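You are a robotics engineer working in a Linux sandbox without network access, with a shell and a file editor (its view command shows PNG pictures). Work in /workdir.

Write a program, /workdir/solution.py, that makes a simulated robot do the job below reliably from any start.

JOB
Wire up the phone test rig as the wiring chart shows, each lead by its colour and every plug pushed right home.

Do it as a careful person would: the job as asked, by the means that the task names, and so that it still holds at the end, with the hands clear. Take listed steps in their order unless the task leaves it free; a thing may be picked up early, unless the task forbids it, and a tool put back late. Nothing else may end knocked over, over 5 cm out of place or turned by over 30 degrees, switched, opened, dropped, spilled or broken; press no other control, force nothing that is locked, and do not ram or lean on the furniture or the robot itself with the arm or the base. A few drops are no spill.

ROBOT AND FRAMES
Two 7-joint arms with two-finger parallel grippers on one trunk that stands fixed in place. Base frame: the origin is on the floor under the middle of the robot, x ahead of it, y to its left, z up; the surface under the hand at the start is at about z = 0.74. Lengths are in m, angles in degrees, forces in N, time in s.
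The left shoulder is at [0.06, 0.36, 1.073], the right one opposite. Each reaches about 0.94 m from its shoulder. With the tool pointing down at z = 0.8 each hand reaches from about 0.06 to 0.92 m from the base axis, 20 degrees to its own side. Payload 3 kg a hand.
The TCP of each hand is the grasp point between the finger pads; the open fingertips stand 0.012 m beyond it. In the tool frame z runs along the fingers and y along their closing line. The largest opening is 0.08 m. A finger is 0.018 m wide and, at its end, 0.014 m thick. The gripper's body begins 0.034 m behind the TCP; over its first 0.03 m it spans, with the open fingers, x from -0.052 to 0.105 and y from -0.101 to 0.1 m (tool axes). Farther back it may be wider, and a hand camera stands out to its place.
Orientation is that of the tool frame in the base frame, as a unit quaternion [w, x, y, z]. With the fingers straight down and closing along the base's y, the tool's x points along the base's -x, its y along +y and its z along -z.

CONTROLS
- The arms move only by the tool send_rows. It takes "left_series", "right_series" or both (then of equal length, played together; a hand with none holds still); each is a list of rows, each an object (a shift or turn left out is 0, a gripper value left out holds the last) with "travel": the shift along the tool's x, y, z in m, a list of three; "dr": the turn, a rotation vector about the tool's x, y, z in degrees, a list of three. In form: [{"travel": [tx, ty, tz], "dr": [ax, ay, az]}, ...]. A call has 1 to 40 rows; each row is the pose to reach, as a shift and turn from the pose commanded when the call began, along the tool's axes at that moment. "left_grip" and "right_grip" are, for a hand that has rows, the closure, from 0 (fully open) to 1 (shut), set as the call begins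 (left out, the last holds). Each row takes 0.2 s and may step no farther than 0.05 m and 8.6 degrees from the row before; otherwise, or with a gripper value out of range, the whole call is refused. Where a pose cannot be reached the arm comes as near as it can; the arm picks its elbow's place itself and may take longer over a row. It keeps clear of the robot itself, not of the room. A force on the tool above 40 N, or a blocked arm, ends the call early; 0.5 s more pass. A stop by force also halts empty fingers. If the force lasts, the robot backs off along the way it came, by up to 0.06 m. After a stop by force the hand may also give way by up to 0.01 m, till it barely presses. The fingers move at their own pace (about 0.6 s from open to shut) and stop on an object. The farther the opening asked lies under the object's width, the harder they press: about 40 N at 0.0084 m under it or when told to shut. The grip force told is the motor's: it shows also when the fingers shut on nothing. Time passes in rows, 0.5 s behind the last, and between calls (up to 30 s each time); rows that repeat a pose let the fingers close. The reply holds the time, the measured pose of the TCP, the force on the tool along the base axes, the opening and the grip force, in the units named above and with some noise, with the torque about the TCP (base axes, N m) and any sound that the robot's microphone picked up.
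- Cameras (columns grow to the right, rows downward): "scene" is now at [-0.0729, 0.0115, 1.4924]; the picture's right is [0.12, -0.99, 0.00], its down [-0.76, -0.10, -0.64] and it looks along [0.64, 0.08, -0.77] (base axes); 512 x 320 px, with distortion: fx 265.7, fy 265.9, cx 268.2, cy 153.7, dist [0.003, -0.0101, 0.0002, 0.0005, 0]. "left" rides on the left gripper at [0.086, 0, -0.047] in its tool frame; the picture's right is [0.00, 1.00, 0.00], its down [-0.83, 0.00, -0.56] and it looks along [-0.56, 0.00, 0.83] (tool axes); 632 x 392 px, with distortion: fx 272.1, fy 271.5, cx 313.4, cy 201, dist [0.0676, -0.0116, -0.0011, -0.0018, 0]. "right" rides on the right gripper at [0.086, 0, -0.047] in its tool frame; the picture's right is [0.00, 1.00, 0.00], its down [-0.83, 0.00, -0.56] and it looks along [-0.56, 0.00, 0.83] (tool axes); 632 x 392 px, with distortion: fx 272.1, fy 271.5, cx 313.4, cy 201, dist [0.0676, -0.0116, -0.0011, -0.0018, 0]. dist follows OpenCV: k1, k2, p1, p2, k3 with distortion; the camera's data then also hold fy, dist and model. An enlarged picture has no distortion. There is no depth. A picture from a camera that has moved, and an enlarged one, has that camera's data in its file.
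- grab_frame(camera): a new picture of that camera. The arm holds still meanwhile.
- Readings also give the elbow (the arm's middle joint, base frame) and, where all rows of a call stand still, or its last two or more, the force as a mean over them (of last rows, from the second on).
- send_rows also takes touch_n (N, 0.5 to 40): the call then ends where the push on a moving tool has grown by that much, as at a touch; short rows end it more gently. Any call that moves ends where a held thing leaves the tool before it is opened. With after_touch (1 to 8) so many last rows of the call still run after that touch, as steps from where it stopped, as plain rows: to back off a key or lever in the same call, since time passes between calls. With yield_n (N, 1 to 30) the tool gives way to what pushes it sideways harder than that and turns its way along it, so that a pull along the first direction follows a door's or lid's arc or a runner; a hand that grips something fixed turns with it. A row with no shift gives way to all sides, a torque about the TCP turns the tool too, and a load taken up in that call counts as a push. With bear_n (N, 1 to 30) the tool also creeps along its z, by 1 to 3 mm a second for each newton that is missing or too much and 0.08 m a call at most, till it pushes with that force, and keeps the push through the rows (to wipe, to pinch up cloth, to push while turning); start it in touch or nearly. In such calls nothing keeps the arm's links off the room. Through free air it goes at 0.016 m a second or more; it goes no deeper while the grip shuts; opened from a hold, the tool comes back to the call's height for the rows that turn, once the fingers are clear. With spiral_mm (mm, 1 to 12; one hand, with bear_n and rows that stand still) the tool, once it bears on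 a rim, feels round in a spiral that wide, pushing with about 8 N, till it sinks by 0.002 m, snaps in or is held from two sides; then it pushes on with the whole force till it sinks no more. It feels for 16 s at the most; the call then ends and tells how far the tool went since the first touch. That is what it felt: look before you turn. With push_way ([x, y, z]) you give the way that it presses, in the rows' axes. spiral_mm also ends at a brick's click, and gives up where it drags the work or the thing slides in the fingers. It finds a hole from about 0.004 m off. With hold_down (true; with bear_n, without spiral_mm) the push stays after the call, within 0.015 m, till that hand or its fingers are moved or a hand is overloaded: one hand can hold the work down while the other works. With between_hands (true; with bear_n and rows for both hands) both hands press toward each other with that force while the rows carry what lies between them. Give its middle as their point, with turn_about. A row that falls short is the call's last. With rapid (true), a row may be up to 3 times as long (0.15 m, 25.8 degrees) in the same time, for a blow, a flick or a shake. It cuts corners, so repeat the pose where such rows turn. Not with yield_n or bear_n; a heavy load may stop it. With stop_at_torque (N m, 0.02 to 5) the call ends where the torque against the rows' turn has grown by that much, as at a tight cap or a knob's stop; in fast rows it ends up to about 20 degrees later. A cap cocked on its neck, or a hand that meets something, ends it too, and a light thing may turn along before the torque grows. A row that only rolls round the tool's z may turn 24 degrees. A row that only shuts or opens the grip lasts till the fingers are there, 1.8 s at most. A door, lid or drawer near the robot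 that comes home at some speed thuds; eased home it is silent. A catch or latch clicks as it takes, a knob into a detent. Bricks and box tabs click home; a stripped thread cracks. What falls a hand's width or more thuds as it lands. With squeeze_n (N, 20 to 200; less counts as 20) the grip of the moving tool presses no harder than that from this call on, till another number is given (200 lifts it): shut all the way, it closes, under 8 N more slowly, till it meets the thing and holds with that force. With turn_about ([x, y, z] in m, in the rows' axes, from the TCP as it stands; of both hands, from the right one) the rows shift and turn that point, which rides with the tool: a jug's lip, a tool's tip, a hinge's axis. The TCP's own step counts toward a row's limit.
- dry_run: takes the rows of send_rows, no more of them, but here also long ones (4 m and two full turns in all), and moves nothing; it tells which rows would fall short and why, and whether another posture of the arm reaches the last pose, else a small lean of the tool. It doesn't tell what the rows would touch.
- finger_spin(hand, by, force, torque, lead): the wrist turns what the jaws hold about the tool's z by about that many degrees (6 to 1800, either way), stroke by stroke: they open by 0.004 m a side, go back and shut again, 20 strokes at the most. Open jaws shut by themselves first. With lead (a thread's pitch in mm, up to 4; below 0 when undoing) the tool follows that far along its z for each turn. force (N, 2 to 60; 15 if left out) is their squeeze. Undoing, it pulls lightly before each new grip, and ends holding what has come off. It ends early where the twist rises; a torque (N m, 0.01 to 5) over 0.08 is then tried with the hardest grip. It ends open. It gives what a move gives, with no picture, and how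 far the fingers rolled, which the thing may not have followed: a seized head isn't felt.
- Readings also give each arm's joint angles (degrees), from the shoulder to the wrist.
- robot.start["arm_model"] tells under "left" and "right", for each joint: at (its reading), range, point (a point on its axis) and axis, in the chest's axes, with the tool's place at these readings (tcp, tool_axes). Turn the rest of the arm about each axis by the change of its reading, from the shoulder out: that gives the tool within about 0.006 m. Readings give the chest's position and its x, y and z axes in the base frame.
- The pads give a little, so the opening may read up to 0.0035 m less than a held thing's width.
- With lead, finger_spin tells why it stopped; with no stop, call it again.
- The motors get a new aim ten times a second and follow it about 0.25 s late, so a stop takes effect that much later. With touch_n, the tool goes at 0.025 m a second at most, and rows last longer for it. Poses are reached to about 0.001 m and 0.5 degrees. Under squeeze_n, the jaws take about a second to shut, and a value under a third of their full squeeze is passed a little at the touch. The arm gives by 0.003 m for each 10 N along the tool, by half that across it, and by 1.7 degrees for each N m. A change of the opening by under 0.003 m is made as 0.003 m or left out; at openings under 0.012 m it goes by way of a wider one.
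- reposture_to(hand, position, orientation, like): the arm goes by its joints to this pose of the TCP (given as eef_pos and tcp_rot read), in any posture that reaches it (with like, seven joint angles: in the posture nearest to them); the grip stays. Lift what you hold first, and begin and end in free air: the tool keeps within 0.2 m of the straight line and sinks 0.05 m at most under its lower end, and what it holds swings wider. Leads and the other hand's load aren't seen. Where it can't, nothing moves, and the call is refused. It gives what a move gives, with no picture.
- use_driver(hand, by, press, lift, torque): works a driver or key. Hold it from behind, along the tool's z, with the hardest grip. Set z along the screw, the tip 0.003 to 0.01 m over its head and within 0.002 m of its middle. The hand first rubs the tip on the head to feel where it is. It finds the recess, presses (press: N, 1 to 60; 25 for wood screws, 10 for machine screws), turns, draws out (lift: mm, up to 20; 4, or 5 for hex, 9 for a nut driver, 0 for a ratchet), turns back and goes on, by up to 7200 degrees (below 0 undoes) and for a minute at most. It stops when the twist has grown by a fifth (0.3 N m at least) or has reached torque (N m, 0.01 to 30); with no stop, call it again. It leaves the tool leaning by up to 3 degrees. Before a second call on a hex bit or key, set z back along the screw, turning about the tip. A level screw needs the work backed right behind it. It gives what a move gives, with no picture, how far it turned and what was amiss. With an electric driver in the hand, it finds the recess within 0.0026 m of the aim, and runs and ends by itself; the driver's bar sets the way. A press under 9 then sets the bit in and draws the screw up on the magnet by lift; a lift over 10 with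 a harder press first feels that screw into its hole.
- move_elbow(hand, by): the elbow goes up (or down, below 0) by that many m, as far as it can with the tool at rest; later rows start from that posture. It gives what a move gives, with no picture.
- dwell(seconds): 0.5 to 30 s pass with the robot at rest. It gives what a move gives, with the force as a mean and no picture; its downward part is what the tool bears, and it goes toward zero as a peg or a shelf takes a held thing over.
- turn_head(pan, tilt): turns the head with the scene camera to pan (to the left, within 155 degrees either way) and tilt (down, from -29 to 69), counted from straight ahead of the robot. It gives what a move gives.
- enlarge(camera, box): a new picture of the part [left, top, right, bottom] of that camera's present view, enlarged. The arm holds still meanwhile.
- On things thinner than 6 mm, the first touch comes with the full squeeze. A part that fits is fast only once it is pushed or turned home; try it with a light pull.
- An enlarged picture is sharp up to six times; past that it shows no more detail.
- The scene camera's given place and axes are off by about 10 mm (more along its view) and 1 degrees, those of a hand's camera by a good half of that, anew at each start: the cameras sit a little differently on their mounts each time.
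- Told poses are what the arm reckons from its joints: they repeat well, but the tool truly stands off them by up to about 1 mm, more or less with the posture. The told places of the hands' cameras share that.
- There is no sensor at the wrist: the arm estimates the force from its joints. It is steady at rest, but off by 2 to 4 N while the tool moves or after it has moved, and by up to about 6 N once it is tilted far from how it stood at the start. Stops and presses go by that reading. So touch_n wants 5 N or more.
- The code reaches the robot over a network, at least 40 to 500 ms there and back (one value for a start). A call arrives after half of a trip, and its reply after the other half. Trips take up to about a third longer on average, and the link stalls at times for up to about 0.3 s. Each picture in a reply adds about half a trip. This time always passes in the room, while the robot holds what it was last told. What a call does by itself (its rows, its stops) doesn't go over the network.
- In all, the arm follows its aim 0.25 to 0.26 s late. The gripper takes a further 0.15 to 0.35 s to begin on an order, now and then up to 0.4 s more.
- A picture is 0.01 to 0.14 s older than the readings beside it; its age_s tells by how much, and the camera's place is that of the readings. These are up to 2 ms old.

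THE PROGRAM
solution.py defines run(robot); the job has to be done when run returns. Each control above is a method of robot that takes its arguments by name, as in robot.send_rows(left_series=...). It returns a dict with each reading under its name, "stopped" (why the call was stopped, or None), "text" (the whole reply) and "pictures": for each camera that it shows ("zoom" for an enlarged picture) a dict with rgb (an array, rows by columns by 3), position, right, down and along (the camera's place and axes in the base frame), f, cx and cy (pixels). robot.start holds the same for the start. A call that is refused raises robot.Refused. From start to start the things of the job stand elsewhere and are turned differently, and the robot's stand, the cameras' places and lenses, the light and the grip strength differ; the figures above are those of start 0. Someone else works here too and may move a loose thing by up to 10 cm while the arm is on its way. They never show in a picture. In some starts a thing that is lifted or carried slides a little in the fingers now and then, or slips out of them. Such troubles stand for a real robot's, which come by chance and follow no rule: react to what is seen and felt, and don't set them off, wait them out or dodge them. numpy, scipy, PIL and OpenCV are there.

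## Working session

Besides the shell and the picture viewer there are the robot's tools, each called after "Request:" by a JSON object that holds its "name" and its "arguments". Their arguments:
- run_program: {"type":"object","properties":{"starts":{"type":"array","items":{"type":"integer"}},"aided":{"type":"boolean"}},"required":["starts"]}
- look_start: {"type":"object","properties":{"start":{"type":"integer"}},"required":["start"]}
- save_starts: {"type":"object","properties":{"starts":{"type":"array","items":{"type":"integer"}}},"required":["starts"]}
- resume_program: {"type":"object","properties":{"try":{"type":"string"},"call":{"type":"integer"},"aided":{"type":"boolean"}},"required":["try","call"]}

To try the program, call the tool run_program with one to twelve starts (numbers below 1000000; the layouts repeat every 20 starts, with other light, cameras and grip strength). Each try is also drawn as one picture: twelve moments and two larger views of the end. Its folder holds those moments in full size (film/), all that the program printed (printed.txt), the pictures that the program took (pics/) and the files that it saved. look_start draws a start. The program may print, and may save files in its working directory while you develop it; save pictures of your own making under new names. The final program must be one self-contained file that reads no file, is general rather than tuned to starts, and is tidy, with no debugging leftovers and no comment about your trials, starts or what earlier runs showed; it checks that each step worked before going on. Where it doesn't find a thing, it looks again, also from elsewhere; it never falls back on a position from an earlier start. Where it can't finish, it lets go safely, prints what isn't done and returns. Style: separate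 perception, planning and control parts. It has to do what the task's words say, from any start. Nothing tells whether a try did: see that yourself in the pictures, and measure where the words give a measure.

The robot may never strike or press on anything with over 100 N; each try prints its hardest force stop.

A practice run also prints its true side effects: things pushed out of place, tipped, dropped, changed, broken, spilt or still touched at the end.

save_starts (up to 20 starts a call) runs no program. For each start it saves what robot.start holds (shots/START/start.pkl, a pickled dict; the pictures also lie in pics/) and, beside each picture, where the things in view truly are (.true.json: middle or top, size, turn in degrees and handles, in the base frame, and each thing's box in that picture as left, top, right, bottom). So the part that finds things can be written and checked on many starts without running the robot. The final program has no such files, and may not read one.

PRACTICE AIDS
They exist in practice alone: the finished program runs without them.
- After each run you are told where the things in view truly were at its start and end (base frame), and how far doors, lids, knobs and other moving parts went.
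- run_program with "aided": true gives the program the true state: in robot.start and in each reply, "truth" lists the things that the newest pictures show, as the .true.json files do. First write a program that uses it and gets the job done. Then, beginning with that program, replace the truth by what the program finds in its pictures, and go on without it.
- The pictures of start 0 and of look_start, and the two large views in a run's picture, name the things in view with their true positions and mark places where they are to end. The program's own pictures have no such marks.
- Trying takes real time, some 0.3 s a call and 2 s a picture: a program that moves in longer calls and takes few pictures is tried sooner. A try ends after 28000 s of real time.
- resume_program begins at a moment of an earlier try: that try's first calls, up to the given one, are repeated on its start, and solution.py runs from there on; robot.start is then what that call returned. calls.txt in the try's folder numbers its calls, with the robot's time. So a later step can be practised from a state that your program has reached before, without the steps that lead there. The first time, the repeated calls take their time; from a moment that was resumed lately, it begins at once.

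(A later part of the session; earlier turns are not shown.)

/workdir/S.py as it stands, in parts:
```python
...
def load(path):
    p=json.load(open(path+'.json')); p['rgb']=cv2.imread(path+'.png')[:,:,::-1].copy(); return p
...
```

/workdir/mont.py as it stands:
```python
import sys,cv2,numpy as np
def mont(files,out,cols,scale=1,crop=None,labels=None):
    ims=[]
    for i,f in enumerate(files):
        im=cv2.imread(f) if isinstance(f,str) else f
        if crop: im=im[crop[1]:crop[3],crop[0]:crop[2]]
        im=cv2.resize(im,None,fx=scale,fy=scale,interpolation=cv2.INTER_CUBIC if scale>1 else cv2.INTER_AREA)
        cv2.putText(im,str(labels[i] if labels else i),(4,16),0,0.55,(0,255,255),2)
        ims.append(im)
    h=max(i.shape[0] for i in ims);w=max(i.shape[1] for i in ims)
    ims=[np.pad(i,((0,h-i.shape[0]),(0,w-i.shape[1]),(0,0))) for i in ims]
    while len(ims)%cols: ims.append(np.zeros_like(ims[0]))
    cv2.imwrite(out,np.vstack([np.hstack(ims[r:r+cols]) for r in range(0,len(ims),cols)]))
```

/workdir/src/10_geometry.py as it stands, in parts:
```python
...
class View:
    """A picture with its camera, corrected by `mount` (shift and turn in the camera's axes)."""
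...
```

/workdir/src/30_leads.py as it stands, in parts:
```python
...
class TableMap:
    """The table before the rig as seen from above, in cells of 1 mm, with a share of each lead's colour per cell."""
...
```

```bash
cd /workdir && cat src/30_leads.py
```

```text
# ======================================================================
# Perception: the leads and their plugs
# ======================================================================

Plug = namedtuple("Plug", "colour kind front yaw score")


def tint_of(rgb):
    logs = np.log(rgb.astype(np.float32) + 8)
    return logs[..., [0, 2]] - logs[..., 1:2]


def lightness_of(rgb):
    return np.log(rgb.astype(np.float32).mean(-1) + 8)


def likeness(tint, colour):
    """About 1 for the lead's own tint, 0 for grey, and less for other tints."""
    own = np.array(TINTS[colour], np.float32)
    return (tint @ own - 1.2 * abs(tint @ np.float32([own[1], -own[0]]))) / (own @ own)


def disc(radius):
    return cv2.getStructuringElement(cv2.MORPH_ELLIPSE, (2 * radius + 1, 2 * radius + 1))


class TableMap:
    """The table before the rig as seen from above, in cells of 1 mm, with a share of each lead's colour per cell."""

    STEP, DEPTH, HALF_WIDTH = 0.001, 0.32, 0.33

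    def __init__(self, view, face):
        rows, columns = int(self.DEPTH / 2 / self.STEP), int(self.HALF_WIDTH / self.STEP)
        middle = np.array([face + 0.004 - self.DEPTH / 2, view.position[1], TABLE_Z + 0.005])
        self.points = grid(middle, -self.STEP * EX, -self.STEP * EY, rows, columns)
        self.rgb = view.sample(self.points)
        self.seen = view.shows(self.points)
        self.bulky = self._dark_patches(view.shows(self.points) | (self.points[..., 0] > face - 0.03))
        self.shares = self._colour_shares()

    def _dark_patches(self, seen):
        """Boxes on the table round the large dark things that stand on it."""
        bright = self.rgb.max(2)
        dark = (bright < 0.62 * np.median(bright[30:250, 200:-200])) & seen
        dark[:12] = dark[270:] = False
        labels, _ = ndimage.label(cv2.morphologyEx(dark.astype(np.uint8), cv2.MORPH_OPEN, np.ones((15, 15))))
        patches = [self.points[window][labels[window] == n] for n, window in enumerate(ndimage.find_objects(labels), 1)]
        return [(patch.min(0), patch.max(0)) for patch in patches if len(patch) > 1000]

    def _colour_shares(self):
        tint = tint_of(self.rgb)
        tint -= np.median(tint[30:250, 200:-200].reshape(-1, 2), 0) - np.float32(MAT_TINT)
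        raw = {colour: likeness(tint, colour) for colour in TINTS}
        grey = cv2.cvtColor(self.rgb, cv2.COLOR_RGB2GRAY)
        ground = cv2.medianBlur(grey, 41) + 8.0
        coloured = 2 * np.maximum(np.linalg.norm(tint, axis=-1) - 0.2, 0)
        without_glints = cv2.morphologyEx(self.rgb.max(2), cv2.MORPH_OPEN, disc(3))
        without_lines = cv2.morphologyEx(grey, cv2.MORPH_OPEN, disc(1))
        raw["white"] = np.log((without_lines + 8.0) / ground) / 0.35 - coloured
        raw["black"] = np.log(ground / (without_glints + 8.0)) / 0.65 - coloured
        return {colour: (np.clip(1.5 * share - 0.25, 0, 1) * self.seen).astype(np.float32)
                for colour, share in raw.items()}

    def cells(self, points):
        """Row and column of points in the room."""
        return (self.points[0, 0, :2] - np.asarray(points)[..., :2]) / self.STEP

    def read(self, layer, points):
        return ndimage.map_coordinates(layer, np.moveaxis(self.cells(points), -1, 0), order=1)

    def find_plugs(self, colour, kind):
        """What may be plugs of this colour and kind, the likeliest first."""
        shape, share = SHAPES[kind], self.shares[colour]
        thick = cv2.GaussianBlur(share, (0, 0), 0.004 / self.STEP)
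        labels, _ = ndimage.label(thick > 0.45)
        template, plugs = plug_template(shape, self.STEP), []
        for number, window in enumerate(ndimage.find_objects(labels), 1):
            blob = self.points[window][labels[window] == number]
            if not 25 < len(blob) < 2500:
                continue
            reach = int(np.ptp(blob[:, :2], axis=0).max() / 2 / self.STEP) + 3
            for yaw in range(-180, 180, 6):
                ahead, left = heading(yaw), heading(yaw + 90)
                patch = grid(blob.mean(0), -self.STEP * ahead, -self.STEP * left,
                             template.shape[0] // 2 + reach, template.shape[1] // 2 + reach)
                scores = cv2.matchTemplate(self.read(share, patch), template, cv2.TM_CCORR)
                i, j, score = best_match(scores)
                front = blob.mean(0) + (shape.length / 2 - i * self.STEP) * ahead - j * self.STEP * left
                plugs.append(Plug(colour, kind, np.r_[front[:2], TABLE_Z + shape.height / 2], float(yaw), score))
        return [self._weigh_cable(plug) for plug in distinct([plug for plug in plugs if plug.score > 0.4])]

    def _weigh_cable(self, plug):
        """A find counts for less where no cable leads away from it."""
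        path = self.trace_cable(plug, 0.06)
        return plug._replace(score=plug.score * (0.6 + 0.4 * min(len(path) / 12, 1.0)))

    def trace_cable(self, plug, length=0.14, step=0.004):
        """Points along the plug's cable, from its boot on."""
        yaw = plug.yaw + 180
        path = [plug.front + (SHAPES[plug.kind].length + BOOT_LENGTH) * heading(yaw)]
        bends = np.arange(-30, 31, 3.0)
        while len(path) * step < length:
            ways = np.array([heading(yaw + bend) for bend in bends])
            ahead = path[-1] + ways[:, None] * np.arange(0.002, 0.0131, 0.001)[:, None]
            shares = self.read(self.shares[plug.colour], ahead).mean(1) - 0.002 * abs(bends)
            if shares.max() < 0.15:
                break
            yaw += bends[shares.argmax()]
            path.append(path[-1] + step * heading(yaw))


def plug_template(shape, step):
    """Weights, round the body's middle and with the tip up, that sum to 1 over a plug with its cable."""
    back, side = np.mgrid[-36:37, -14:15] * step
    side, half = abs(side), shape.length / 2
    body = (abs(back) < half) & (side < shape.width / 2)
    cable = (back >= half) & (back < half + 0.016) & (side < 0.0025)
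    around = ~body & (abs(back) < half + 0.004) & (side < shape.width / 2 + 0.004) & ~((back > 0) & (side < 0.004))
    beside = (back > half + 0.002) & (back < half + 0.016) & (side > 0.005) & (side < 0.009)
    before = (back < -half - 0.003) & (back > -half - shape.tip - 0.008) & (side < 0.003)
    parts = ((body, 0.75), (cable, 0.25), (around, -0.6), (beside, -0.2), (before, -0.15))
    return sum(part * weight / part.sum() for part, weight in parts).astype(np.float32)


def middle_of(plug):
    return plug.front - SHAPES[plug.kind].length / 2 * heading(plug.yaw)


def distinct(plugs):
    """The best of each group of finds that lie in the same place."""
    kept = []
    for plug in sorted(plugs, key=lambda plug: -plug.score):
        gaps = [(middle_of(plug) - middle_of(other)) @ turn(np.radians(other.yaw) * EZ) for other in kept]
        if all(abs(gap[0]) > 0.022 or abs(gap[1]) > 0.009 for gap in gaps):
            kept.append(plug)
    return kept


def body_points(shape):
    """Points whose hull is the plug's body, in its own axes: x ahead, z up, the front at 0."""
    angles = np.radians(np.arange(0, 360, 10))
    ring, edge = np.c_[np.cos(angles), np.sin(angles)], 0.0015
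    if shape.width == shape.height:
        radius = shape.width / 2
        sections = [(0.0, radius * ring), (0.0008 - shape.length, radius * ring), (-shape.length, (radius - 0.0008) * ring)]
    else:
        core = np.sign(ring + 1e-9) * [shape.width / 2 - edge, shape.height / 2 - edge]
        sections = [(x, core + edge * np.cos(angle) * ring) for angle in np.radians([0, 30, 60, 90])
                    for x in (edge * (np.sin(angle) - 1), edge * (1 - np.sin(angle)) - shape.length)]
    return np.vstack([np.c_[np.full(len(section), x), section] for x, section in sections])


def outline(view, points, count=90):
    """The silhouette of the points' hull, evenly spaced: mixing weights for the points, and outward normals."""
    pixels = view.project(points)
    hull = cv2.convexHull(pixels.astype(np.float32), returnPoints=False).ravel()
    sides = pixels[np.roll(hull, -1)] - pixels[hull]
    lengths = np.linalg.norm(sides, axis=1) + 1e-9
    ends = np.cumsum(lengths)
    at = (np.arange(count) + 0.5) / count * ends[-1]
    side = np.searchsorted(ends, at)
    part = 1 - (ends[side] - at) / lengths[side]
    weights = np.zeros((count, len(points)))
    weights[np.arange(count), hull[side]] = 1 - part
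    weights[np.arange(count), np.roll(hull, -1)[side]] = part
    normals = unit(sides[side] @ [[0, -1], [1, 0]])
    return weights, normals * np.sign((normals * (weights @ pixels - pixels.mean(0))).sum())


class OutlineFit:
    """Fits the silhouette of a plug's body to the edges of a picture."""

    def __init__(self, view, colour, points, dark_ground=False):
        self.view, self.points = view, points
        light = lightness_of(view.rgb)
        if colour in TINTS:
            own = np.array(TINTS[colour], np.float32)
            signed, either_way = tint_of(view.rgb) @ own / (own @ own) / 0.3, light / 1.2
        elif colour == "white":
            signed, either_way = light / 0.25, light / 1.2
        else:
            signed, either_way = (0 * light, light / 0.2) if dark_ground else (-light / 0.3, light / 1.2)
        self.layers = cv2.GaussianBlur(np.dstack([signed, either_way]), (0, 0), 0.8)

    def _edges(self, pixels, normals, reach):
        """Edge strength from 0 to 1 along each normal, in steps of half a pixel."""
        along = np.arange(-2 * reach - 4, 2 * reach + 5) / 2
        at = (pixels[:, None] + normals[:, None] * along[:, None]).astype(np.float32)
        values = cv2.remap(self.layers, at[..., 0], at[..., 1], cv2.INTER_LINEAR, borderMode=cv2.BORDER_REPLICATE)
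        fall = values[:, :-8] - values[:, 8:]
        strength = np.maximum(fall[..., 0], 0) + abs(fall[..., 1])
        peak = np.maximum(ndimage.maximum_filter1d(strength, 13, axis=1), 1.0)
        return strength / peak

    def run(self, place, start, spread, steps=11):
        """The values within `spread` of `start` for which `place(points, values)` fits best, and how well (0 to 1)."""
        values, spread, quality = np.array(start, float), np.array(spread, float), 0.0
        lattice = np.stack(np.meshgrid(*[np.linspace(-1, 1, steps)] * len(values)), -1).reshape(-1, len(values))
        for shrink in (1.0, 0.5, 0.25, 0.12, 0.05):
            weights, normals = outline(self.view, place(self.points, values))
            rim = weights @ self.points
            pixels = self.view.project(place(rim, values))
            moves = np.array([((self.view.project(place(rim, values + 0.01 * shift)) - pixels) * normals).sum(1) * 100
                              for shift in np.diag(spread * shrink)])
            reach = int(abs(moves).sum(0).max()) + 2
            edges = self._edges(pixels, normals, reach)
            edges = ndimage.gaussian_filter1d(edges, max(1.0, 2 * np.abs(moves).max(0).mean() / steps), axis=1)
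            index = np.rint(2 * (lattice @ moves + reach)).astype(int)
            scores = edges[np.arange(len(rim)), index].mean(1) - 0.004 * (lattice ** 2).sum(1)
            values += lattice[scores.argmax()] * spread * shrink
            quality = float(scores.max())
        return values, quality


def refit_plug(view, plug):
    """The level plug's place as this closer picture shows it, with the fit's quality as its score."""
    shape, middle = SHAPES[plug.kind], middle_of(plug)

    def place(points, values):
        return middle + [*values[:2], 0] + (points + shape.length / 2 * EX) @ turn(np.radians(values[2]) * EZ).T

    fit = OutlineFit(view, plug.colour, body_points(shape))
    values, quality = fit.run(place, [0, 0, plug.yaw], [0.008, 0.008, 12], steps=27)
    return plug._replace(front=place(np.zeros(3), values), yaw=wrap(values[2]), score=quality)


def identify_plug(view, plug, kinds):
    """The plug on the table, as the one of these kinds that fits the picture best."""
    guesses = [plug._replace(kind=kind, front=np.r_[plug.front[:2], TABLE_Z + SHAPES[kind].height / 2]) for kind in kinds]
    return max((refit_plug(view, guess) for guess in guesses), key=lambda found: found.score)


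# How a plug sits in the fingers: its front in the tool's axes, and the tool's lean at which it is level.
Hold = namedtuple("Hold", "front lean")


def held_frame(tool, hold):
    return Pose(tool.place(hold.front), tool.rotation @ attitude(0, hold.lean).T)


def measure_hold(view, tool, colour, kind, hold):
    """How the plug sits in the fingers, from its rear face and its top front edge, or None."""
    shape, frame = SHAPES[kind], held_frame(tool, hold)
    points, back = body_points(shape), shape.length * EX
    fit = OutlineFit(view, colour, points[points[:, 0] < 0.002 - shape.length], dark_ground=True)
    shift, quality = fit.run(lambda rim, values: frame.place(rim + values), np.zeros(3), [0.006, 0.002, 0.005], steps=25)

    # The face's size tells little about its distance; its direction is what counts.
    camera, rear = frame.local(view.position), shift - back
    slid = shift[0] if abs(shift[0]) > 0.0035 else 0.0
    rear = camera + (rear - camera) * (slid - back[0] - camera[0]) / (rear[0] - camera[0])
    rear_top = view.project(frame.place(fit.points + shift))

    up = unit(view.project(frame.place(0.001 * EZ)) - view.project(frame.position))
    colours = cv2.GaussianBlur(np.log(view.rgb.astype(np.float32) + 12), (0, 0), 1.0)
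    pitches, scores = np.arange(-16, 16.1, 0.25), []
    for pitch in pitches:
        front = frame.place(rear + (points[points[:, 0] > -0.002] + back) @ turn(-np.radians(pitch) * EY).T)
        weights, normals = outline(view, front)
        top = normals @ up > 0.75
        pixels, normals = view.project(weights[top] @ front), normals[top]
        inner, outer = (cv2.remap(colours, *(pixels + way * normals).T[:, None].astype(np.float32), cv2.INTER_LINEAR)[0]
                        for way in (-1.5, 1.5))
        clear = (pixels @ up).max() > (rear_top @ up).max() + 5
        scores.append(np.tanh(np.linalg.norm(inner - outer, axis=1) / 0.5).mean() * clear)
    weighed = np.array(scores) * (1 - 0.025 * abs(pitches))
    pitch, edge = pitches[weighed.argmax()], scores[weighed.argmax()]
    DEBUG("hold", shift=shift * 1000, q=quality, up=rear[2] * 1000, pitch=pitch, edge=edge)
    if quality < 0.4 or edge < 0.2:
        return None
    return Hold(tool.local(frame.place(rear + turn(-np.radians(pitch) * EY) @ back)), hold.lean - pitch)
```

```bash
cd /workdir && cat src/40_plan.py
```

```text
# ======================================================================
# Planning
# ======================================================================

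GRASP_Z = TABLE_Z + 0.015
CAMERA_PLACE = np.array([0.086, 0.0, -0.047])
CAMERA_AXES = np.array([[0, 1, 0], [-0.828, 0, -0.5607], [-0.5607, 0, 0.828]]).T

# The gripper without its fingers: its body, the block on its front, and the camera.
HAND_POINTS = np.vstack([
    box_points((-0.018, -0.102, -0.034), (0.018, 0.102, -0.045), 0.009),
    box_points((-0.022, -0.102, -0.045), (0.022, 0.102, -0.105), 0.015),
    box_points((-0.052, -0.020, -0.046), (-0.027, 0.020, -0.081), 0.005),
    [(x, y, z) for x, z in ((0.096, -0.049), (0.108, -0.069), (0.075, -0.060)) for y in (-0.013, 0.0, 0.013)],
])

Grasp = namedtuple("Grasp", "pose opening hold clutter")


def camera_pose(place, rotation):
    """The tool's pose that puts its camera at `place`."""
    return Pose(place - rotation @ CAMERA_PLACE, rotation)


def looking_at(point, rotation, distance):
    return camera_pose(point - distance * rotation @ CAMERA_AXES[:, 2], rotation)


def seated_pose(socket_place, hold):
    """The tool's pose in which the held plug is right home."""
    rotation = attitude(0, hold.lean)
    return Pose(socket_place - rotation @ hold.front, rotation)


class Obstacles:
    """Upright boxes that the gripper has to keep off, each as its lowest and its highest corner."""

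    def __init__(self, boxes):
        self.boxes = list(boxes)
        self.low, self.high = np.array(self.boxes).transpose(1, 0, 2)

    def clearance(self, pose, opening):
        fingers = [box_points(*box, 0.009) for box in finger_boxes(opening)]
        points = pose.place(np.vstack([HAND_POINTS, *fingers]))[:, None]
        outside = np.maximum(self.low - points, points - self.high)
        return outside.max(-1).min()

    def route(self, start, goal, opening):
        """Poses that lead to the goal: straight where that is free, otherwise over what is in the way."""
        least = min(0.012, self.clearance(start, opening), self.clearance(goal, opening)) - 0.001
        for height in np.arange(min(start.position[2], goal.position[2]), TABLE_Z + 0.16, 0.02):
            ends = [pose.shifted(max(height - pose.position[2], 0) * EZ) for pose in (start, goal)]
            if all(self.clearance(pose, opening) > least for pose in ends[0].steps_to(ends[1], 0.01, 4.0)):
                break
        raised = [end for end, pose in zip(ends, (start, goal)) if end.position[2] > pose.position[2] + 1e-6]
        return [*raised, goal]


def device_boxes(sockets):
    face, middle = sockets[:, 0].mean(), sockets[:, 1].mean() - np.mean([socket.offset for socket in SOCKETS])
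    return [((face, middle + right, 0), (face + 0.25, middle + left, TABLE_Z + height)) for right, left, height in DEVICES]


def plugged_box(place, kind, margin=0.0):
    shape = SHAPES[kind]
    half = np.array([0, shape.width / 2 + margin, shape.height / 2 + margin])
    return place - half - (shape.length + BOOT_LENGTH + margin) * EX, place + half


def standing_box(low, high, top):
    return (low[0], low[1], 0), (high[0], high[1], top)


def clutter_at(table, pose, opening, own_width, colour):
    """How much of other cables and plugs, in mm², lies where the fingers come down and close."""
    ahead = unit(pose.rotation[:, 2] * [1, 1, 0])
    points = grid(pose.position + 0.002 * ahead, 0.001 * ahead, 0.001 * np.cross(EZ, ahead), 10, int(opening * 500) + 15)
    aside = abs(np.arange(points.shape[1]) - points.shape[1] // 2) * 0.001 - own_width / 2
    least = {colour: 0.003, "black": 0.007}
    return max(((table.read(table.shares[other], points) > 0.6) & (aside > least.get(other, -1))).sum() for other in COLOURS)


def plan_grasp(plug, socket_place, devices, obstacles, table):
    """A grasp across the plug's body that is free both on the table and at the socket, or None.

    The hand may come turned against the plug, which then turns along as the fingers close.
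    """
    shape = SHAPES[plug.kind]
    holds = []
    for lean, back in ((16, 0.018), (20, 0.020), (24, 0.020), (28, 0.020), (28, 0.023), (32, 0.022)):
        hold = Hold(attitude(0, lean).T @ [back, 0, TABLE_Z + shape.height / 2 - GRASP_Z], lean)
        if devices.clearance(seated_pose(socket_place, hold), shape.width) > 0.0035:
            holds.append((hold, back))
    for twist in (0, 10, -10, 20, -20):
        if abs(plug.yaw + twist) > 75:
            continue
        opening = (shape.width + 0.018 * abs(heading(twist)[1])) / heading(twist)[0] + 0.009
        for hold, back in holds:
            position = np.r_[(plug.front - back * heading(plug.yaw))[:2], GRASP_Z]
            pose = Pose(position, attitude(plug.yaw + twist, hold.lean))
            if obstacles.clearance(pose, opening) > 0.005:
                return Grasp(pose, opening, hold, clutter_at(table, pose, opening, shape.width, plug.colour))
    return None


def plan_shift(plug, socket_place, devices, obstacles, table):
    """For a plug that can't be taken where it lies: where to pinch its cable, and where to draw that to."""
    shape, cable, opening = SHAPES[plug.kind], table.trace_cable(plug), 0.014
    pinches = []
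    for n in range(2, len(cable) - 2):
        way = cable[n - 2] - cable[n + 2]
        along = np.degrees(np.arctan2(way[1], way[0]))
        for twist in (0, 15, -15, 30, -30, 180, 195, 165, 210, 150):
            yaw = wrap(along + twist)
            for lean in (10, 26):
                pose = Pose(np.r_[cable[n][:2], GRASP_Z - 0.0005] - 0.012 * heading(90 - lean)[0] * heading(yaw),
                            attitude(yaw, lean))
                if abs(yaw) < 90 and obstacles.clearance(pose, opening + 0.006) > 0.008:
                    clutter = clutter_at(table, pose, opening + 0.006, 0.008, plug.colour)
                    pinches.append((n + 0.5 * clutter + 0.1 * abs(wrap(2 * twist)) / 2 + 0.03 * abs(yaw), n, along, yaw, pose, lean))
                    break
        if pinches and n > min(pinches, key=lambda pinch: pinch[0])[0]:
            break
    if not pinches:
        return None
    _, n, along, yaw, pinch, lean = min(pinches, key=lambda pinch: pinch[0])

    trail = shape.length + BOOT_LENGTH + 0.004 * n
    busy = np.max([share for colour, share in table.shares.items() if colour != plug.colour], 0) > 0.6
    free = ndimage.distance_transform_edt(~busy & table.seen) * table.STEP
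    spots = grid(np.r_[socket_place[0] - 0.12, plug.front[1], plug.front[2]], 0.01 * EX, 0.01 * EY, 6, 14).reshape(-1, 3)
    moved = np.linalg.norm(spots - plug.front, axis=1)
    room = np.minimum(table.read(free, spots - 0.018 * EX), 0.04)
    cost = moved + 0.5 * abs(spots[:, 1] - socket_place[1]) - 6 * room + (moved < 0.03) + 2 * np.maximum(spots[:, 0] - plug.front[0], 0)
    end_yaw = float(np.clip(wrap(yaw - along), -60, 60))
    for spot in spots[np.argsort(cost)]:
        end = Pose(np.r_[spot[:2] - [trail, 0], GRASP_Z + 0.002], attitude(end_yaw, lean))
        trial = Pose(np.r_[spot[:2] - [0.02, 0], GRASP_Z], attitude(0, 20))
        if obstacles.clearance(trial, 0.03) > 0.025 and obstacles.clearance(end, opening) > 0.01:
            return pinch, opening + 0.006, end
    return None
```

```bash
cd /workdir && cat src/50_control.py; cat devwrap.py; cat S.py; cat t11.py
```

```text
# ======================================================================
# Control: one arm
# ======================================================================

class Mishap(Exception):
    """A step didn't work; the job goes on from a new look."""


class Arm:
    """Moves one hand to poses in the room, and takes its camera's pictures."""

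    def __init__(self, robot, side):
        self.robot, self.side, self.reading = robot, side, robot.start
        self.aim = self.pose
        self.mount = self.sockets = None

    @property
    def pose(self):
        w, x, y, z = self.reading[self.side + "_tcp_rot"]
        return Pose(np.array(self.reading[self.side + "_eef_pos"]), Rotation.from_quat([x, y, z, w]).as_matrix())

    @property
    def force(self):
        return np.array(self.reading[self.side + "_contact_force"])

    @property
    def opening(self):
        return self.reading[self.side + "_finger_gap"]

    def play(self, poses, opening=None):
        """Sends the poses as rows; returns why the arm was stopped, if it was."""
        for first in range(0, len(poses), 40):
            part = poses[first:first + 40]
            call = {self.side + "_series": [{"travel": self.aim.local(pose.position).tolist(),
                                             "dr": self.aim.turn_to(pose).tolist()} for pose in part]}
            if opening is not None:
                call[self.side + "_grip"] = float(np.clip(1 - opening / 0.08, 0, 1))
            self.reading = self.robot.send_rows(**call)
            self.aim = part[-1]
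            if self.reading["stopped"]:
                self.aim = self.pose
                return self.reading["stopped"]
        return None

    def move(self, *goals, opening=None, step=0.045, rest=1):
        """Goes through free air, by way of the goals, to the last one."""
        poses = [self.aim]
        for goal in goals:
            poses += poses[-1].steps_to(goal, step)
        stopped = self.play(poses[1:] + rest * poses[-1:], opening)
        off = np.linalg.norm(self.pose.position - goals[-1].position)
        turned = np.linalg.norm(self.pose.turn_to(goals[-1]))
        if stopped or off > 0.012 or turned > 4:
            raise Mishap(f"the {self.side} hand fell short ({stopped or 'out of reach'})")

    def settle(self):
        """With nothing pressing on the hand, takes its measured pose for the commanded one where the two have parted."""
        if np.linalg.norm(self.pose.position - self.aim.position) > 0.001 or np.linalg.norm(self.pose.turn_to(self.aim)) > 0.5:
            self.aim = self.pose

    def set_fingers(self, opening):
        self.play(3 * [self.aim], opening)

    def look(self, point=None, zoom=1.0):
        """A view from the hand's camera, enlarged round the point if there is one."""
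        if point is None:
            return View(self.robot.grab_frame(camera=self.side)["pictures"][self.side], self.mount)
        right, down, along = (self.pose.rotation @ CAMERA_AXES).T
        told = {**self.robot.start["pictures"][self.side],
                "position": self.pose.place(CAMERA_PLACE), "right": right, "down": down, "along": along}
        box = View(told, self.mount).box_round(point, zoom)
        return View(self.robot.enlarge(camera=self.side, box=box)["pictures"]["zoom"], self.mount)

    def fingers(self, margin):
        return [self.pose.place(box_points(*box)) for box in finger_boxes(self.opening, margin)]


# ======================================================================
# Control: the job
# ======================================================================

class Wiring:
    """Knows the rig and what is plugged in, and leads the hands through the job."""

    def __init__(self, robot):
        self.robot = robot
        self.arms = {side: Arm(robot, side) for side in ("left", "right")}
        self.meter = self.colours = None
        self.plugged = set()
        self.bulky = []
        self.failures = dict.fromkeys(COLOURS, 0)

    # ---- getting to know the rig

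    def park(self, arm):
        sign = 1 if arm.side == "left" else -1
        goal = Pose(np.array([0.40, 0.5 * sign, 1.05]), attitude())
        arm.move(arm.aim.shifted(max(0.92 - arm.aim.position[2], 0) * EZ), goal, rest=0)

    def study_scene(self):
        """Finds the rig and reads the chart, with the head turned anew where that fails."""
        for look in ((), (0, 42), (15, 35), (-15, 35), (0, 30)):
            if look:
                self.robot.turn_head(pan=look[0], tilt=look[1])
            view = View(self.robot.grab_frame(camera="scene")["pictures"]["scene"])
            meter = find_meter(view)
            if meter is not None:
                self.meter = meter
                box = view.box_round(chart_place(meter), 2.8)
                self.colours = read_chart(View(self.robot.enlarge(camera="scene", box=box)["pictures"]["zoom"]), meter)
                if self.colours:
                    return
        raise Mishap("the rig or its chart wasn't found")

    def calibrate(self, arm):
        """Looks at the sockets from five sides, which tells where they are and how the hand's camera sits."""
        pictures = []
        for offset in (0.155, 0.10):
            middle = self.meter + (offset if arm.side == "left" else -offset) * EY
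            for yaw, lean, distance, above in ((0, 0, 0.2, 0.01), (35, 25, 0.2, 0.01), (0, 45, 0.2, 0.05),
                                               (-35, 25, 0.2, 0.01), (0, 28, 0.22, 0.01)):
                pose = looking_at(middle, attitude(yaw, lean), distance)
                arm.move(pose.shifted(above * EZ), opening=0.08, rest=3)
                pictures.append(arm.look(middle + above * EZ, 1.5).picture)
            found = calibrate(pictures, self.meter)
            if found:
                arm.mount, arm.sockets = found
                return
        raise Mishap(f"the {arm.side} hand didn't find the sockets")

    def devices(self, arm):
        return Obstacles(device_boxes(arm.sockets) + self.bulky)

    def obstacles(self, arm):
        plugs = [plugged_box(arm.sockets[k], SOCKETS[k].kind) for k in self.plugged]
        return Obstacles(self.devices(arm).boxes + [standing_box(low, high, high[2]) for low, high in plugs])

    def travel(self, arm, goal, opening=None, rest=1):
        arm.move(*self.obstacles(arm).route(arm.aim, goal, max(arm.opening, opening or 0)), opening=opening, rest=rest)
        arm.settle()

    def survey(self, arm, aside=0.0, back=0.0):
        """A map of the table from above this hand's half of the rig."""
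        face = arm.sockets[:, 0].mean()
        across = arm.sockets[2 if arm.side == "left" else 8, 1] + (0.03 if arm.side == "left" else 0.0)
        place = np.array([face - 0.13 - back, across + aside, TABLE_Z + 0.33])
        self.travel(arm, camera_pose(place, attitude(0, -25)), rest=2)
        view = arm.look()
        view.hide(*arm.fingers(0.002), *[box_points(*plugged_box(arm.sockets[k], SOCKETS[k].kind, 0.002)) for k in self.plugged])
        table = TableMap(view, face)
        if aside == back == 0.0:
            self.bulky = [standing_box(low, high + 0.1 * EX, TABLE_Z + 0.08) for low, high in table.bulky]
        DEBUG("survey", bulky=[np.round([low[0] - face, low[1], high[1]], 3) for low, high in self.bulky])
        return table

    # ---- choosing and taking a plug

    def open_sockets(self, arm, colour=None, kind=None):
        return [k for k, socket in enumerate(SOCKETS) if k not in self.plugged and socket.hand == arm.side
                and colour in (None, self.colours[k]) and kind in (None, socket.kind)]

    def socket_for(self, arm, plug, others):
        """The open socket for this plug; of two like ones, the left for the left plug."""
        sockets = self.open_sockets(arm, plug.colour, plug.kind)
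        if len(sockets) == 2 and others:
            return sockets[int(plug.front[1] < others[0].front[1])]
        return min(sockets, key=lambda k: abs(arm.sockets[k, 1] - plug.front[1]), default=None)

    def loose_plugs(self, arm, table):
        """Yields plugs with their sockets, each made sure of in an enlarged picture.

        Those near the rig and near their sockets come first: plugged cables would hang over them later.
        """
        finds = []
        for colour in dict.fromkeys(self.colours[k] for k in self.open_sockets(arm)):
            sockets = self.open_sockets(arm, colour)
            kinds = sorted({SOCKETS[k].kind for k in sockets})
            plugs = distinct([plug for kind in kinds for plug in table.find_plugs(colour, kind)])[:len(sockets) + 1]
            DEBUG("finds", colour=colour, plugs=[(p.kind, np.round(p.front[:2], 3), p.yaw, round(p.score, 2)) for p in plugs])
            for rank, plug in enumerate(plugs):
                others = [other for other in plugs[:len(sockets)] if other is not plug]
                way = arm.sockets[self.socket_for(arm, plug, others)] - plug.front
                doubt = rank >= len(sockets) or plug.score < 0.5
                finds.append((way[0] + abs(way[1]) + 0.05 * self.failures[colour] + doubt, plug, kinds, others))
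        for _, guess, kinds, others in sorted(finds, key=lambda find: find[0]):
            plug = identify_plug(arm.look(middle_of(guess), 4), guess, kinds)
            DEBUG("plug", plug=plug)
            if plug.score > 0.55:
                yield plug, self.socket_for(arm, plug, others)

    def take(self, arm, plug, k, grasp, table):
        """Grasps the plug, if it still lies there, and lifts it. Returns the grasp as it was made."""
        self.travel(arm, grasp.pose.shifted(0.045 * EZ), grasp.opening)
        seen = refit_plug(arm.look(middle_of(plug), 3), plug)
        DEBUG("hover", d=(seen.front - plug.front) * 1000, yaw=seen.yaw - plug.yaw, q=seen.score)
        if seen.score < 0.5:
            raise Mishap(f"the {plug.colour} plug is no longer where it was")
        if np.linalg.norm(seen.front - plug.front) < 0.004:
            ahead = heading(seen.yaw)
            seen = seen._replace(front=seen.front + (plug.front - seen.front) @ ahead / 2 * ahead)
        grasp = plan_grasp(seen, arm.sockets[k], self.devices(arm), self.obstacles(arm), table) or grasp
        arm.move(grasp.pose.shifted(0.025 * EZ), grasp.pose.shifted(0.008 * EZ), grasp.pose, opening=grasp.opening, step=0.02)
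        arm.set_fingers(0.0)
        width = SHAPES[plug.kind].width
        DEBUG("gripped", gap=arm.opening, force=arm.force, err=(arm.pose.position - grasp.pose.position) * 1000)
        if not width - 0.0028 < arm.opening < width + 0.0005:
            arm.set_fingers(grasp.opening)
            raise Mishap(f"the fingers didn't close on the {plug.colour} plug alone")
        return grasp

    def lay_down(self, arm, grasp):
        self.travel(arm, grasp.pose.shifted(0.025 * EZ), rest=0)
        arm.move(grasp.pose.shifted(0.003 * EZ), step=0.01, rest=0)
        arm.set_fingers(grasp.opening)

    def shift(self, arm, plug, k, table):
        """Draws a plug by its cable to a place where it can be taken."""
        plan = plan_shift(plug, arm.sockets[k], self.devices(arm), self.obstacles(arm), table)
        DEBUG("shift", plan=plan and (plan[0].position, plan[2].position))
        if plan is None:
            raise Mishap(f"the {plug.colour} lead can't be reached")
        pinch, opening, end = plan
        self.travel(arm, pinch.shifted(0.03 * EZ), opening, rest=0)
        arm.move(pinch.shifted(0.008 * EZ), pinch, step=0.02)
        arm.set_fingers(0.0)
        DEBUG("pinched", gap=arm.opening)
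        if arm.opening > 0.0005:
            route = self.obstacles(arm).route(pinch.shifted(0.015 * EZ), end.shifted(0.015 * EZ), arm.opening)
            arm.move(pinch.shifted(0.015 * EZ), *route, end, step=0.02, rest=0)
        arm.set_fingers(opening)

    # ---- plugging in

    def check_held(self, arm, kind):
        if arm.opening < SHAPES[kind].width - 0.0035:
            raise Mishap("the plug slipped out of the fingers")

    def sight(self, arm, k, hold):
        """Holds the plug a little under the socket's line, where one picture shows both. Returns both as seen."""
        kind, place = SOCKETS[k].kind, arm.sockets[k]
        shape = SHAPES[kind]
        below = 0.008 if hold.lean > 22 else 0.005
        self.travel(arm, seated_pose(place, hold).shifted([-shape.tip - 0.018, 0, -below]))
        self.check_held(arm, kind)
        view = arm.look(held_frame(arm.pose, hold).place([-0.012, 0, 0.001]), 3.5)
        hold = measure_hold(view, arm.pose, self.colours[k], kind, hold)
        if hold is None:
            return None, None
        view.hide(*arm.fingers(0.0008), held_frame(arm.pose, hold).place(body_points(shape) * [1, 1.1, 1.1]))
        return find_socket(view, place, kind, 0.004, whole=False), hold

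    def push_home(self, arm, seat, kind, insist):
        """Feeds the tip into the socket and pushes ever harder till the plug snaps in."""
        tip = SHAPES[kind].tip
        arm.move(seat.shifted(-(tip + 0.008) * EX), seat.shifted(-(tip + 0.003) * EX), step=0.006)
        self.check_held(arm, kind)
        arm.aim, idle = arm.pose, arm.force[0]
        lead = 0.0045 - tip
        for _ in range(12):
            stopped = arm.play(arm.aim.steps_to(seat.shifted(lead * EX), 0.0015))
            depth, push = arm.pose.position[0] - seat.position[0], idle - arm.force[0]
            DEBUG("push", lead=lead * 1000, at=(arm.pose.position - seat.position) * 1000, tip=(depth + tip) * 1000, push=push, f=arm.force, heard=arm.reading.get("heard"))
            if "snap" in str(arm.reading.get("heard")):
                return True
            if stopped or push > 31 or depth > 0.003 or (depth + tip < 0.0012 and push > 7 and not insist):
                return False
            lead += float(np.clip((34 - push) / 3000, 0.001, 0.0035))
        return False

    def release(self, arm, k):
        """Lets go of a seated plug, with no more room between the fingers than its neighbours leave."""
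        width = SHAPES[SOCKETS[k].kind].width
        room = min([abs(SOCKETS[n].offset - SOCKETS[k].offset) - SHAPES[SOCKETS[n].kind].width / 2
                    for n in self.plugged if n != k] + [1.0])
        arm.play([arm.aim.shifted(min(arm.pose.position[0] - arm.aim.position[0] + 0.002, 0) * EX)])
        arm.set_fingers(float(np.clip(2 * (room - 0.015), width + 0.0025, width + 0.008)))
        arm.move(arm.aim.shifted([-0.002, 0, 0.012]), arm.aim.shifted([-0.008, 0, 0.035]), step=0.012, rest=0)

    def plug_in(self, arm, k, grasp):
        kind, hold = SOCKETS[k].kind, grasp.hold
        arm.move(arm.aim.shifted(0.03 * EZ), step=0.015, rest=0)
        for attempt in range(3):
            place, hold = self.sight(arm, k, hold)
            if place is None or abs(hold.lean - grasp.hold.lean) > 6:
                break
            seat = seated_pose(place, hold)
            if self.push_home(arm, seat, kind, insist=attempt > 0):
                self.plugged.add(k)
                self.release(arm, k)
                return
            arm.play(arm.aim.steps_to(seat.shifted(-(SHAPES[kind].tip + 0.008) * EX), 0.004))
            self.check_held(arm, kind)
        self.lay_down(arm, grasp)
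        raise Mishap(f"the {self.colours[k]} plug didn't go into the {SOCKETS[k].name} socket")

    # ---- the whole job

    def do_next(self, arm):
        """Plugs in the handiest plug, or frees one that can't be taken as it lies."""
        for aside, back in ((0.0, 0.0), (0.12, 0.05), (-0.12, 0.05)):
            table, hindered = self.survey(arm, aside, back), []
            for plug, k in self.loose_plugs(arm, table):
                grasp = plan_grasp(plug, arm.sockets[k], self.devices(arm), self.obstacles(arm), table)
                DEBUG("grasp", k=k, grasp=grasp and (grasp.hold.lean, grasp.opening, grasp.clutter))
                if grasp and grasp.clutter < 15 and self.failures[plug.colour] % 3 < 2:
                    self.failures[plug.colour] += 1
                    self.plug_in(arm, k, self.take(arm, plug, k, grasp, table))
                    self.failures[plug.colour] = 0
                    return
                hindered.append((plug, k))
            if hindered:
                plug, k = hindered[0]
                self.failures[plug.colour] += self.failures[plug.colour] % 3 == 2
                return self.shift(arm, plug, k, table)
        raise Mishap("no loose plug was found")

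    def recover(self, arm):
        """Lets go and rises clear of the table."""
        arm.aim = arm.pose
        arm.set_fingers(max(arm.opening + 0.004, 0.016))
        arm.play(arm.aim.steps_to(arm.aim.shifted(0.04 * EZ), 0.015))

    def wire_side(self, arm):
        for _ in range(16):
            if not self.open_sockets(arm):
                break
            try:
                self.do_next(arm)
            except Mishap as mishap:
                print(f"Trying again: {mishap}.")
                DEBUG("MISHAP", what=str(mishap))
                self.recover(arm)

    def run(self):
        for arm in self.arms.values():
            self.park(arm)
        self.study_scene()
        for arm in self.arms.values():
            self.calibrate(arm)
            self.wire_side(arm)
            self.survey(arm)
            DEBUG("end", arm=arm, wiring=self)
            self.park(arm)


def run(robot):
    wiring = Wiring(robot)
    try:
        wiring.run()
    except Mishap as mishap:
        print(f"Stopped: {mishap}.")
    missing = [socket.name for k, socket in enumerate(SOCKETS) if k not in wiring.plugged]
    print(f"Not plugged in: {', '.join(missing)}." if missing else "All twelve plugs are home.")


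# ---- development only
import pickle as _pk, traceback as _tb, time as _time
np.set_printoptions(precision=4,suppress=True,linewidth=250)
_OUT=open('out.txt','w'); _LOG=[]; _ST={'t':0,'n':0}
def _fmt(v):
    if isinstance(v,(float,np.floating)): return f'{v:.4g}'
    if isinstance(v,np.ndarray): return str(np.round(v,4 if abs(v).max()<1.2 else 1))
    return str(v).replace('np.float64','').replace('array','').replace('\n','')
def DEBUG(tag,**k):
    if tag=='end':
        arm=k['arm']
        for n in k['wiring'].plugged:
            if SOCKETS[n].hand==arm.side: arm.look(arm.sockets[n]-0.015*EX,4)
        _truth=[t for t in _ST.get('truth') or [] if 'plug' in t['name']]
        return
    print(f"{_ST['t']:.0f}s c{_ST['n']} p{len(_LOG)-1} {tag}",*[f'{a}={_fmt(b)}' for a,b in k.items()],file=_OUT,flush=True)
class _Rec:
    def __init__(s,r): s._r=r; s.start=r.start; s.Refused=r.Refused
    def __getattr__(s,name):
        def call(**k):
            import sys
            r=getattr(s._r,name)(**k); _ST['n']+=1; _ST['t']=r.get('time',_ST['t'])
            if name in('grab_frame','enlarge'):
                f=sys._getframe(1); loc={}
                if f.f_code.co_name=='look':
                    arm=f.f_locals['self']; loc={'mount':arm.mount,'pose':tuple(arm.pose),'gap':arm.opening,'sockets':arm.sockets}; f=f.f_back
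                for a in('hold','plug','guess','k','kind'):
                    if a in f.f_locals: v=f.f_locals[a]; loc[a]=tuple(v) if isinstance(v,tuple) else v
                p=dict(r['pictures']['zoom' if name=='enlarge' else k['camera']]); p['rgb']=cv2.imencode('.png',p['rgb'])[1]
                _LOG.append(dict(cam=k['camera'],tag=f.f_code.co_name,pic=p,truth=r.get('truth'),t=_ST['t'],**loc))
            elif r.get('stopped') or r.get('heard'): DEBUG('  >>',stopped=r.get('stopped'),heard=r.get('heard'))
            return r
        return call
_run=run
def run(robot):
    try: _run(_Rec(robot))
    except Exception: print(_tb.format_exc()[-600:]); _tb.print_exc(file=_OUT)
    finally:
        DEBUG('finished',cpu=_time.process_time()); _pk.dump(_LOG,open('log.pkl','wb'))
import glob as _g, json, pickle, time
DBG={}
def DEBUG(**k): DBG.update(k)
for _f in sorted(_g.glob('/workdir/src/*.py')): exec(compile(open(_f).read(),_f,'exec'))
from mont import mont
np.set_printoptions(precision=4,suppress=True,linewidth=200)
def load(path):
    p=json.load(open(path+'.json')); p['rgb']=cv2.imread(path+'.png')[:,:,::-1].copy(); return p
CAM_AXES=np.array([[0,1,0],[-0.828,0,-0.5607],[-0.5607,0,0.828]]).T
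def toolframe(l,h):
    st=l['state']; q=st[h+'_tcp_rot']
    return np.array(st[h+'_eef_pos']),Rotation.from_quat([*q[1:],q[0]]).as_matrix()
def tri(obs):
    A=np.zeros((3,3));b=np.zeros(3)
    for v,uv in obs:
        d=unit(v.rays([uv])[0]); M=np.eye(3)-np.outer(d,d); A+=M;b+=M@v.position
    return np.linalg.solve(A,b)
def true_plug(t):
    c,k=t['name'].split()[:2]; s=SHAPES[k]; yaw=wrap(t['yaw']+90)
    return Plug(c,k,np.array(t['centre'])+heading(yaw)*((0.009+s.length+s.tip)/2-s.tip),yaw,1)
def draw_pts(im,v,pts,col=(0,255,0)):
    w,n=outline(v,pts)
    for p in v.project(w@pts): cv2.circle(im,(int(p[0]*8),int(p[1]*8)),6,col,-1,cv2.LINE_AA,3)
def plug_pts(p): return p.front+body_points(SHAPES[p.kind])@turn(np.radians(p.yaw)*EZ).T
KINDS={'blue':['phone','usb'],'red':['banana'],'black':['banana'],'white':['usb','phone'],'yellow':['usb','power'],'green':['audio']}
def DEBUG(tag,**k): DBG[tag]=k
def getlog(run):
    L=pickle.load(open(f'/workdir/runs/{run}/log.pkl','rb'))
    for l in L:
        if l['pic']['rgb'].ndim<3: l['pic']['rgb']=cv2.imdecode(l['pic']['rgb'],1)
    return L
from S import *
L=pickle.load(open(f'runs/007_start1/log.pkl','rb'))
for i,l in enumerate(L):
    if not l['tag'].startswith(('held','before')): continue
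    h=l['cam']; v=View(l['pic'],l['mount']); tool=Pose(*toolframe(l,h))
    c,k=[('blue','usb'),('blue','phone'),('black','banana'),('yellow','power'),('green','audio')][(i>12)+(i>20)+(i>28)+(i>40)]
    sh=SHAPES[k]; hold=Hold(attitude(0,28).T@[0.020,0,sh.height/2-0.0155],28)
    t0=time.time(); r=measure_hold(v,tool,c,k,hold)
    tr=[t for t in l['truth'] if t['name']==f'{c} {k} plug' and np.linalg.norm(t['centre']-tool.position)<0.04]
    print(i,l['tag'],c,k,{a:np.round(b,2) for a,b in DBG['hold'].items()},tr[0]['tilt'],round(time.time()-t0,2))
    if l['tag'].startswith('before') and r:
        S={'usb':[0.7035,0.2804,0.7753],'phone':[0.7034,0.361,0.7752],'banana':[0.7042,0.0853,0.7754],'power':[0.7045,-0.2207,0.7764]}[k]
        v.hide(*[tool.place(box_points(*b)) for b in finger_boxes(l['state'][h+'_finger_gap'],0.0008)],held_frame(tool,r).place(body_points(sh)*[1,1.1,1.1]))
        find_socket(v,np.array(S),k,0.004,False); print('     ',DBG['socket'])
C=pickle.load(open('tmp/cal.pkl','rb'))
for s in (0,3,4,10,17):
    L=pickle.load(open(f'runs/004_start{s}/log.pkl','rb'))
    for l in L:
        if l['tag']=='top':
            v=View(l['pic'],C[s,l['cam']][0]); S=C[s,l['cam']][1]; fx=S[5,0]
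            t0=time.time(); M=TableMap(v,fx)
            print(s,l['cam'],[(np.round(a[:2]-[fx,S[0,1]],3),np.round(b[:2]-[fx,S[0,1]],3)) for a,b in M.bulky])
            ob=Obstacles(device_boxes(S)+[standing_box(a,b+0.1*EX,0.82) for a,b in M.bulky])
            for c,ks in ({'blue':(0,1),'red':(2,4),'black':(3,5)} if l['cam']=='left' else {'white':(6,8),'yellow':(7,11),'green':(9,10)}).items():
                P=distinct(sum([M.find_plugs(c,k) for k in KINDS[c]],[]))[:3]
                o=[]
                for p in P[:2]:
                    k=[k for k in ks if SOCKETS[k].kind==p.kind][0]
                    g=plan_grasp(p,S[k],ob,ob,M)
                    o.append(g and (g.hold.lean,round(g.opening,3),int(g.clutter)))
                    if not g or g.clutter>15:
                        t1=time.time(); r=plan_shift(p,S[k],ob,ob,M); o.append(('shift',p.front[:2],r and (r[0].position[:2],r[2].position[:2]),round(time.time()-t1,1)))
                print('   ',c,[round(p.score,2) for p in P],o)
            print('   t',time.time()-t0)
```

```bash
cd /workdir && cat mont.py; cat > t13.py <<'E'
from S import *
C=pickle.load(open('tmp/cal.pkl','rb'))
ims=[]
for s in (0,3,4,10,17):
    L=pickle.load(open(f'runs/004_start{s}/log.pkl','rb'))
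    for l in L:
        if l['tag']=='top':
            v=View(l['pic'],C[s,l['cam']][0]); S=C[s,l['cam']][1]; fx=S[5,0]
            M=TableMap(v,fx); ims.append(M.rgb.copy())
            print(s,l['cam'],v.position,S[0],S[11],np.median(M.rgb.max(2)[30:250,200:-200]))
im=np.vstack([np.hstack(ims[i:i+2]) for i in range(0,10,2)])
cv2.imwrite('tmp/a.png',im[:,:,::-1])
E
python3 t13.py
```

```text
import sys,cv2,numpy as np
def mont(files,out,cols,scale=1,crop=None,labels=None):
    ims=[]
    for i,f in enumerate(files):
        im=cv2.imread(f) if isinstance(f,str) else f
        if crop: im=im[crop[1]:crop[3],crop[0]:crop[2]]
        im=cv2.resize(im,None,fx=scale,fy=scale,interpolation=cv2.INTER_CUBIC if scale>1 else cv2.INTER_AREA)
        cv2.putText(im,str(labels[i] if labels else i),(4,16),0,0.55,(0,255,255),2)
        ims.append(im)
    h=max(i.shape[0] for i in ims);w=max(i.shape[1] for i in ims)
    ims=[np.pad(i,((0,h-i.shape[0]),(0,w-i.shape[1]),(0,0))) for i in ims]
    while len(ims)%cols: ims.append(np.zeros_like(ims[0]))
    cv2.imwrite(out,np.vstack([np.hstack(ims[r:r+cols]) for r in range(0,len(ims),cols)]))
0 left [0.516  0.1505 1.0611] [0.7048 0.2599 0.776 ] [ 0.7057 -0.3206  0.774 ] 128.0
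0 right [ 0.5128 -0.2117  1.076 ] [0.7137 0.2586 0.7778] [ 0.7048 -0.3215  0.7748] 127.0
3 left [0.4324 0.1639 1.0695] [0.604  0.2596 0.7758] [ 0.6056 -0.3206  0.7774] 133.0
3 right [ 0.4295 -0.1985  1.0633] [0.6047 0.2589 0.7764] [ 0.6042 -0.321   0.7758] 138.0
4 left [0.4487 0.1977 1.058 ] [0.6562 0.3111 0.7777] [ 0.6538 -0.2696  0.7731] 138.0
4 right [ 0.444  -0.1701  1.0711] [0.656  0.3089 0.7777] [ 0.6553 -0.2711  0.7765] 124.0
10 left [0.4479 0.037  1.055 ] [0.604  0.1605 0.7765] [ 0.6048 -0.4197  0.7751] 130.0
10 right [ 0.442  -0.3319  1.0698] [0.6078 0.16   0.7786] [ 0.6043 -0.42    0.7757] 115.0
17 left [0.478  0.0844 1.0615] [0.6544 0.2098 0.7763] [ 0.6546 -0.3703  0.7771] 161.0
17 right [ 0.4799 -0.2876  1.0686] [0.6533 0.209  0.7751] [ 0.6551 -0.3714  0.7771] 151.0
```

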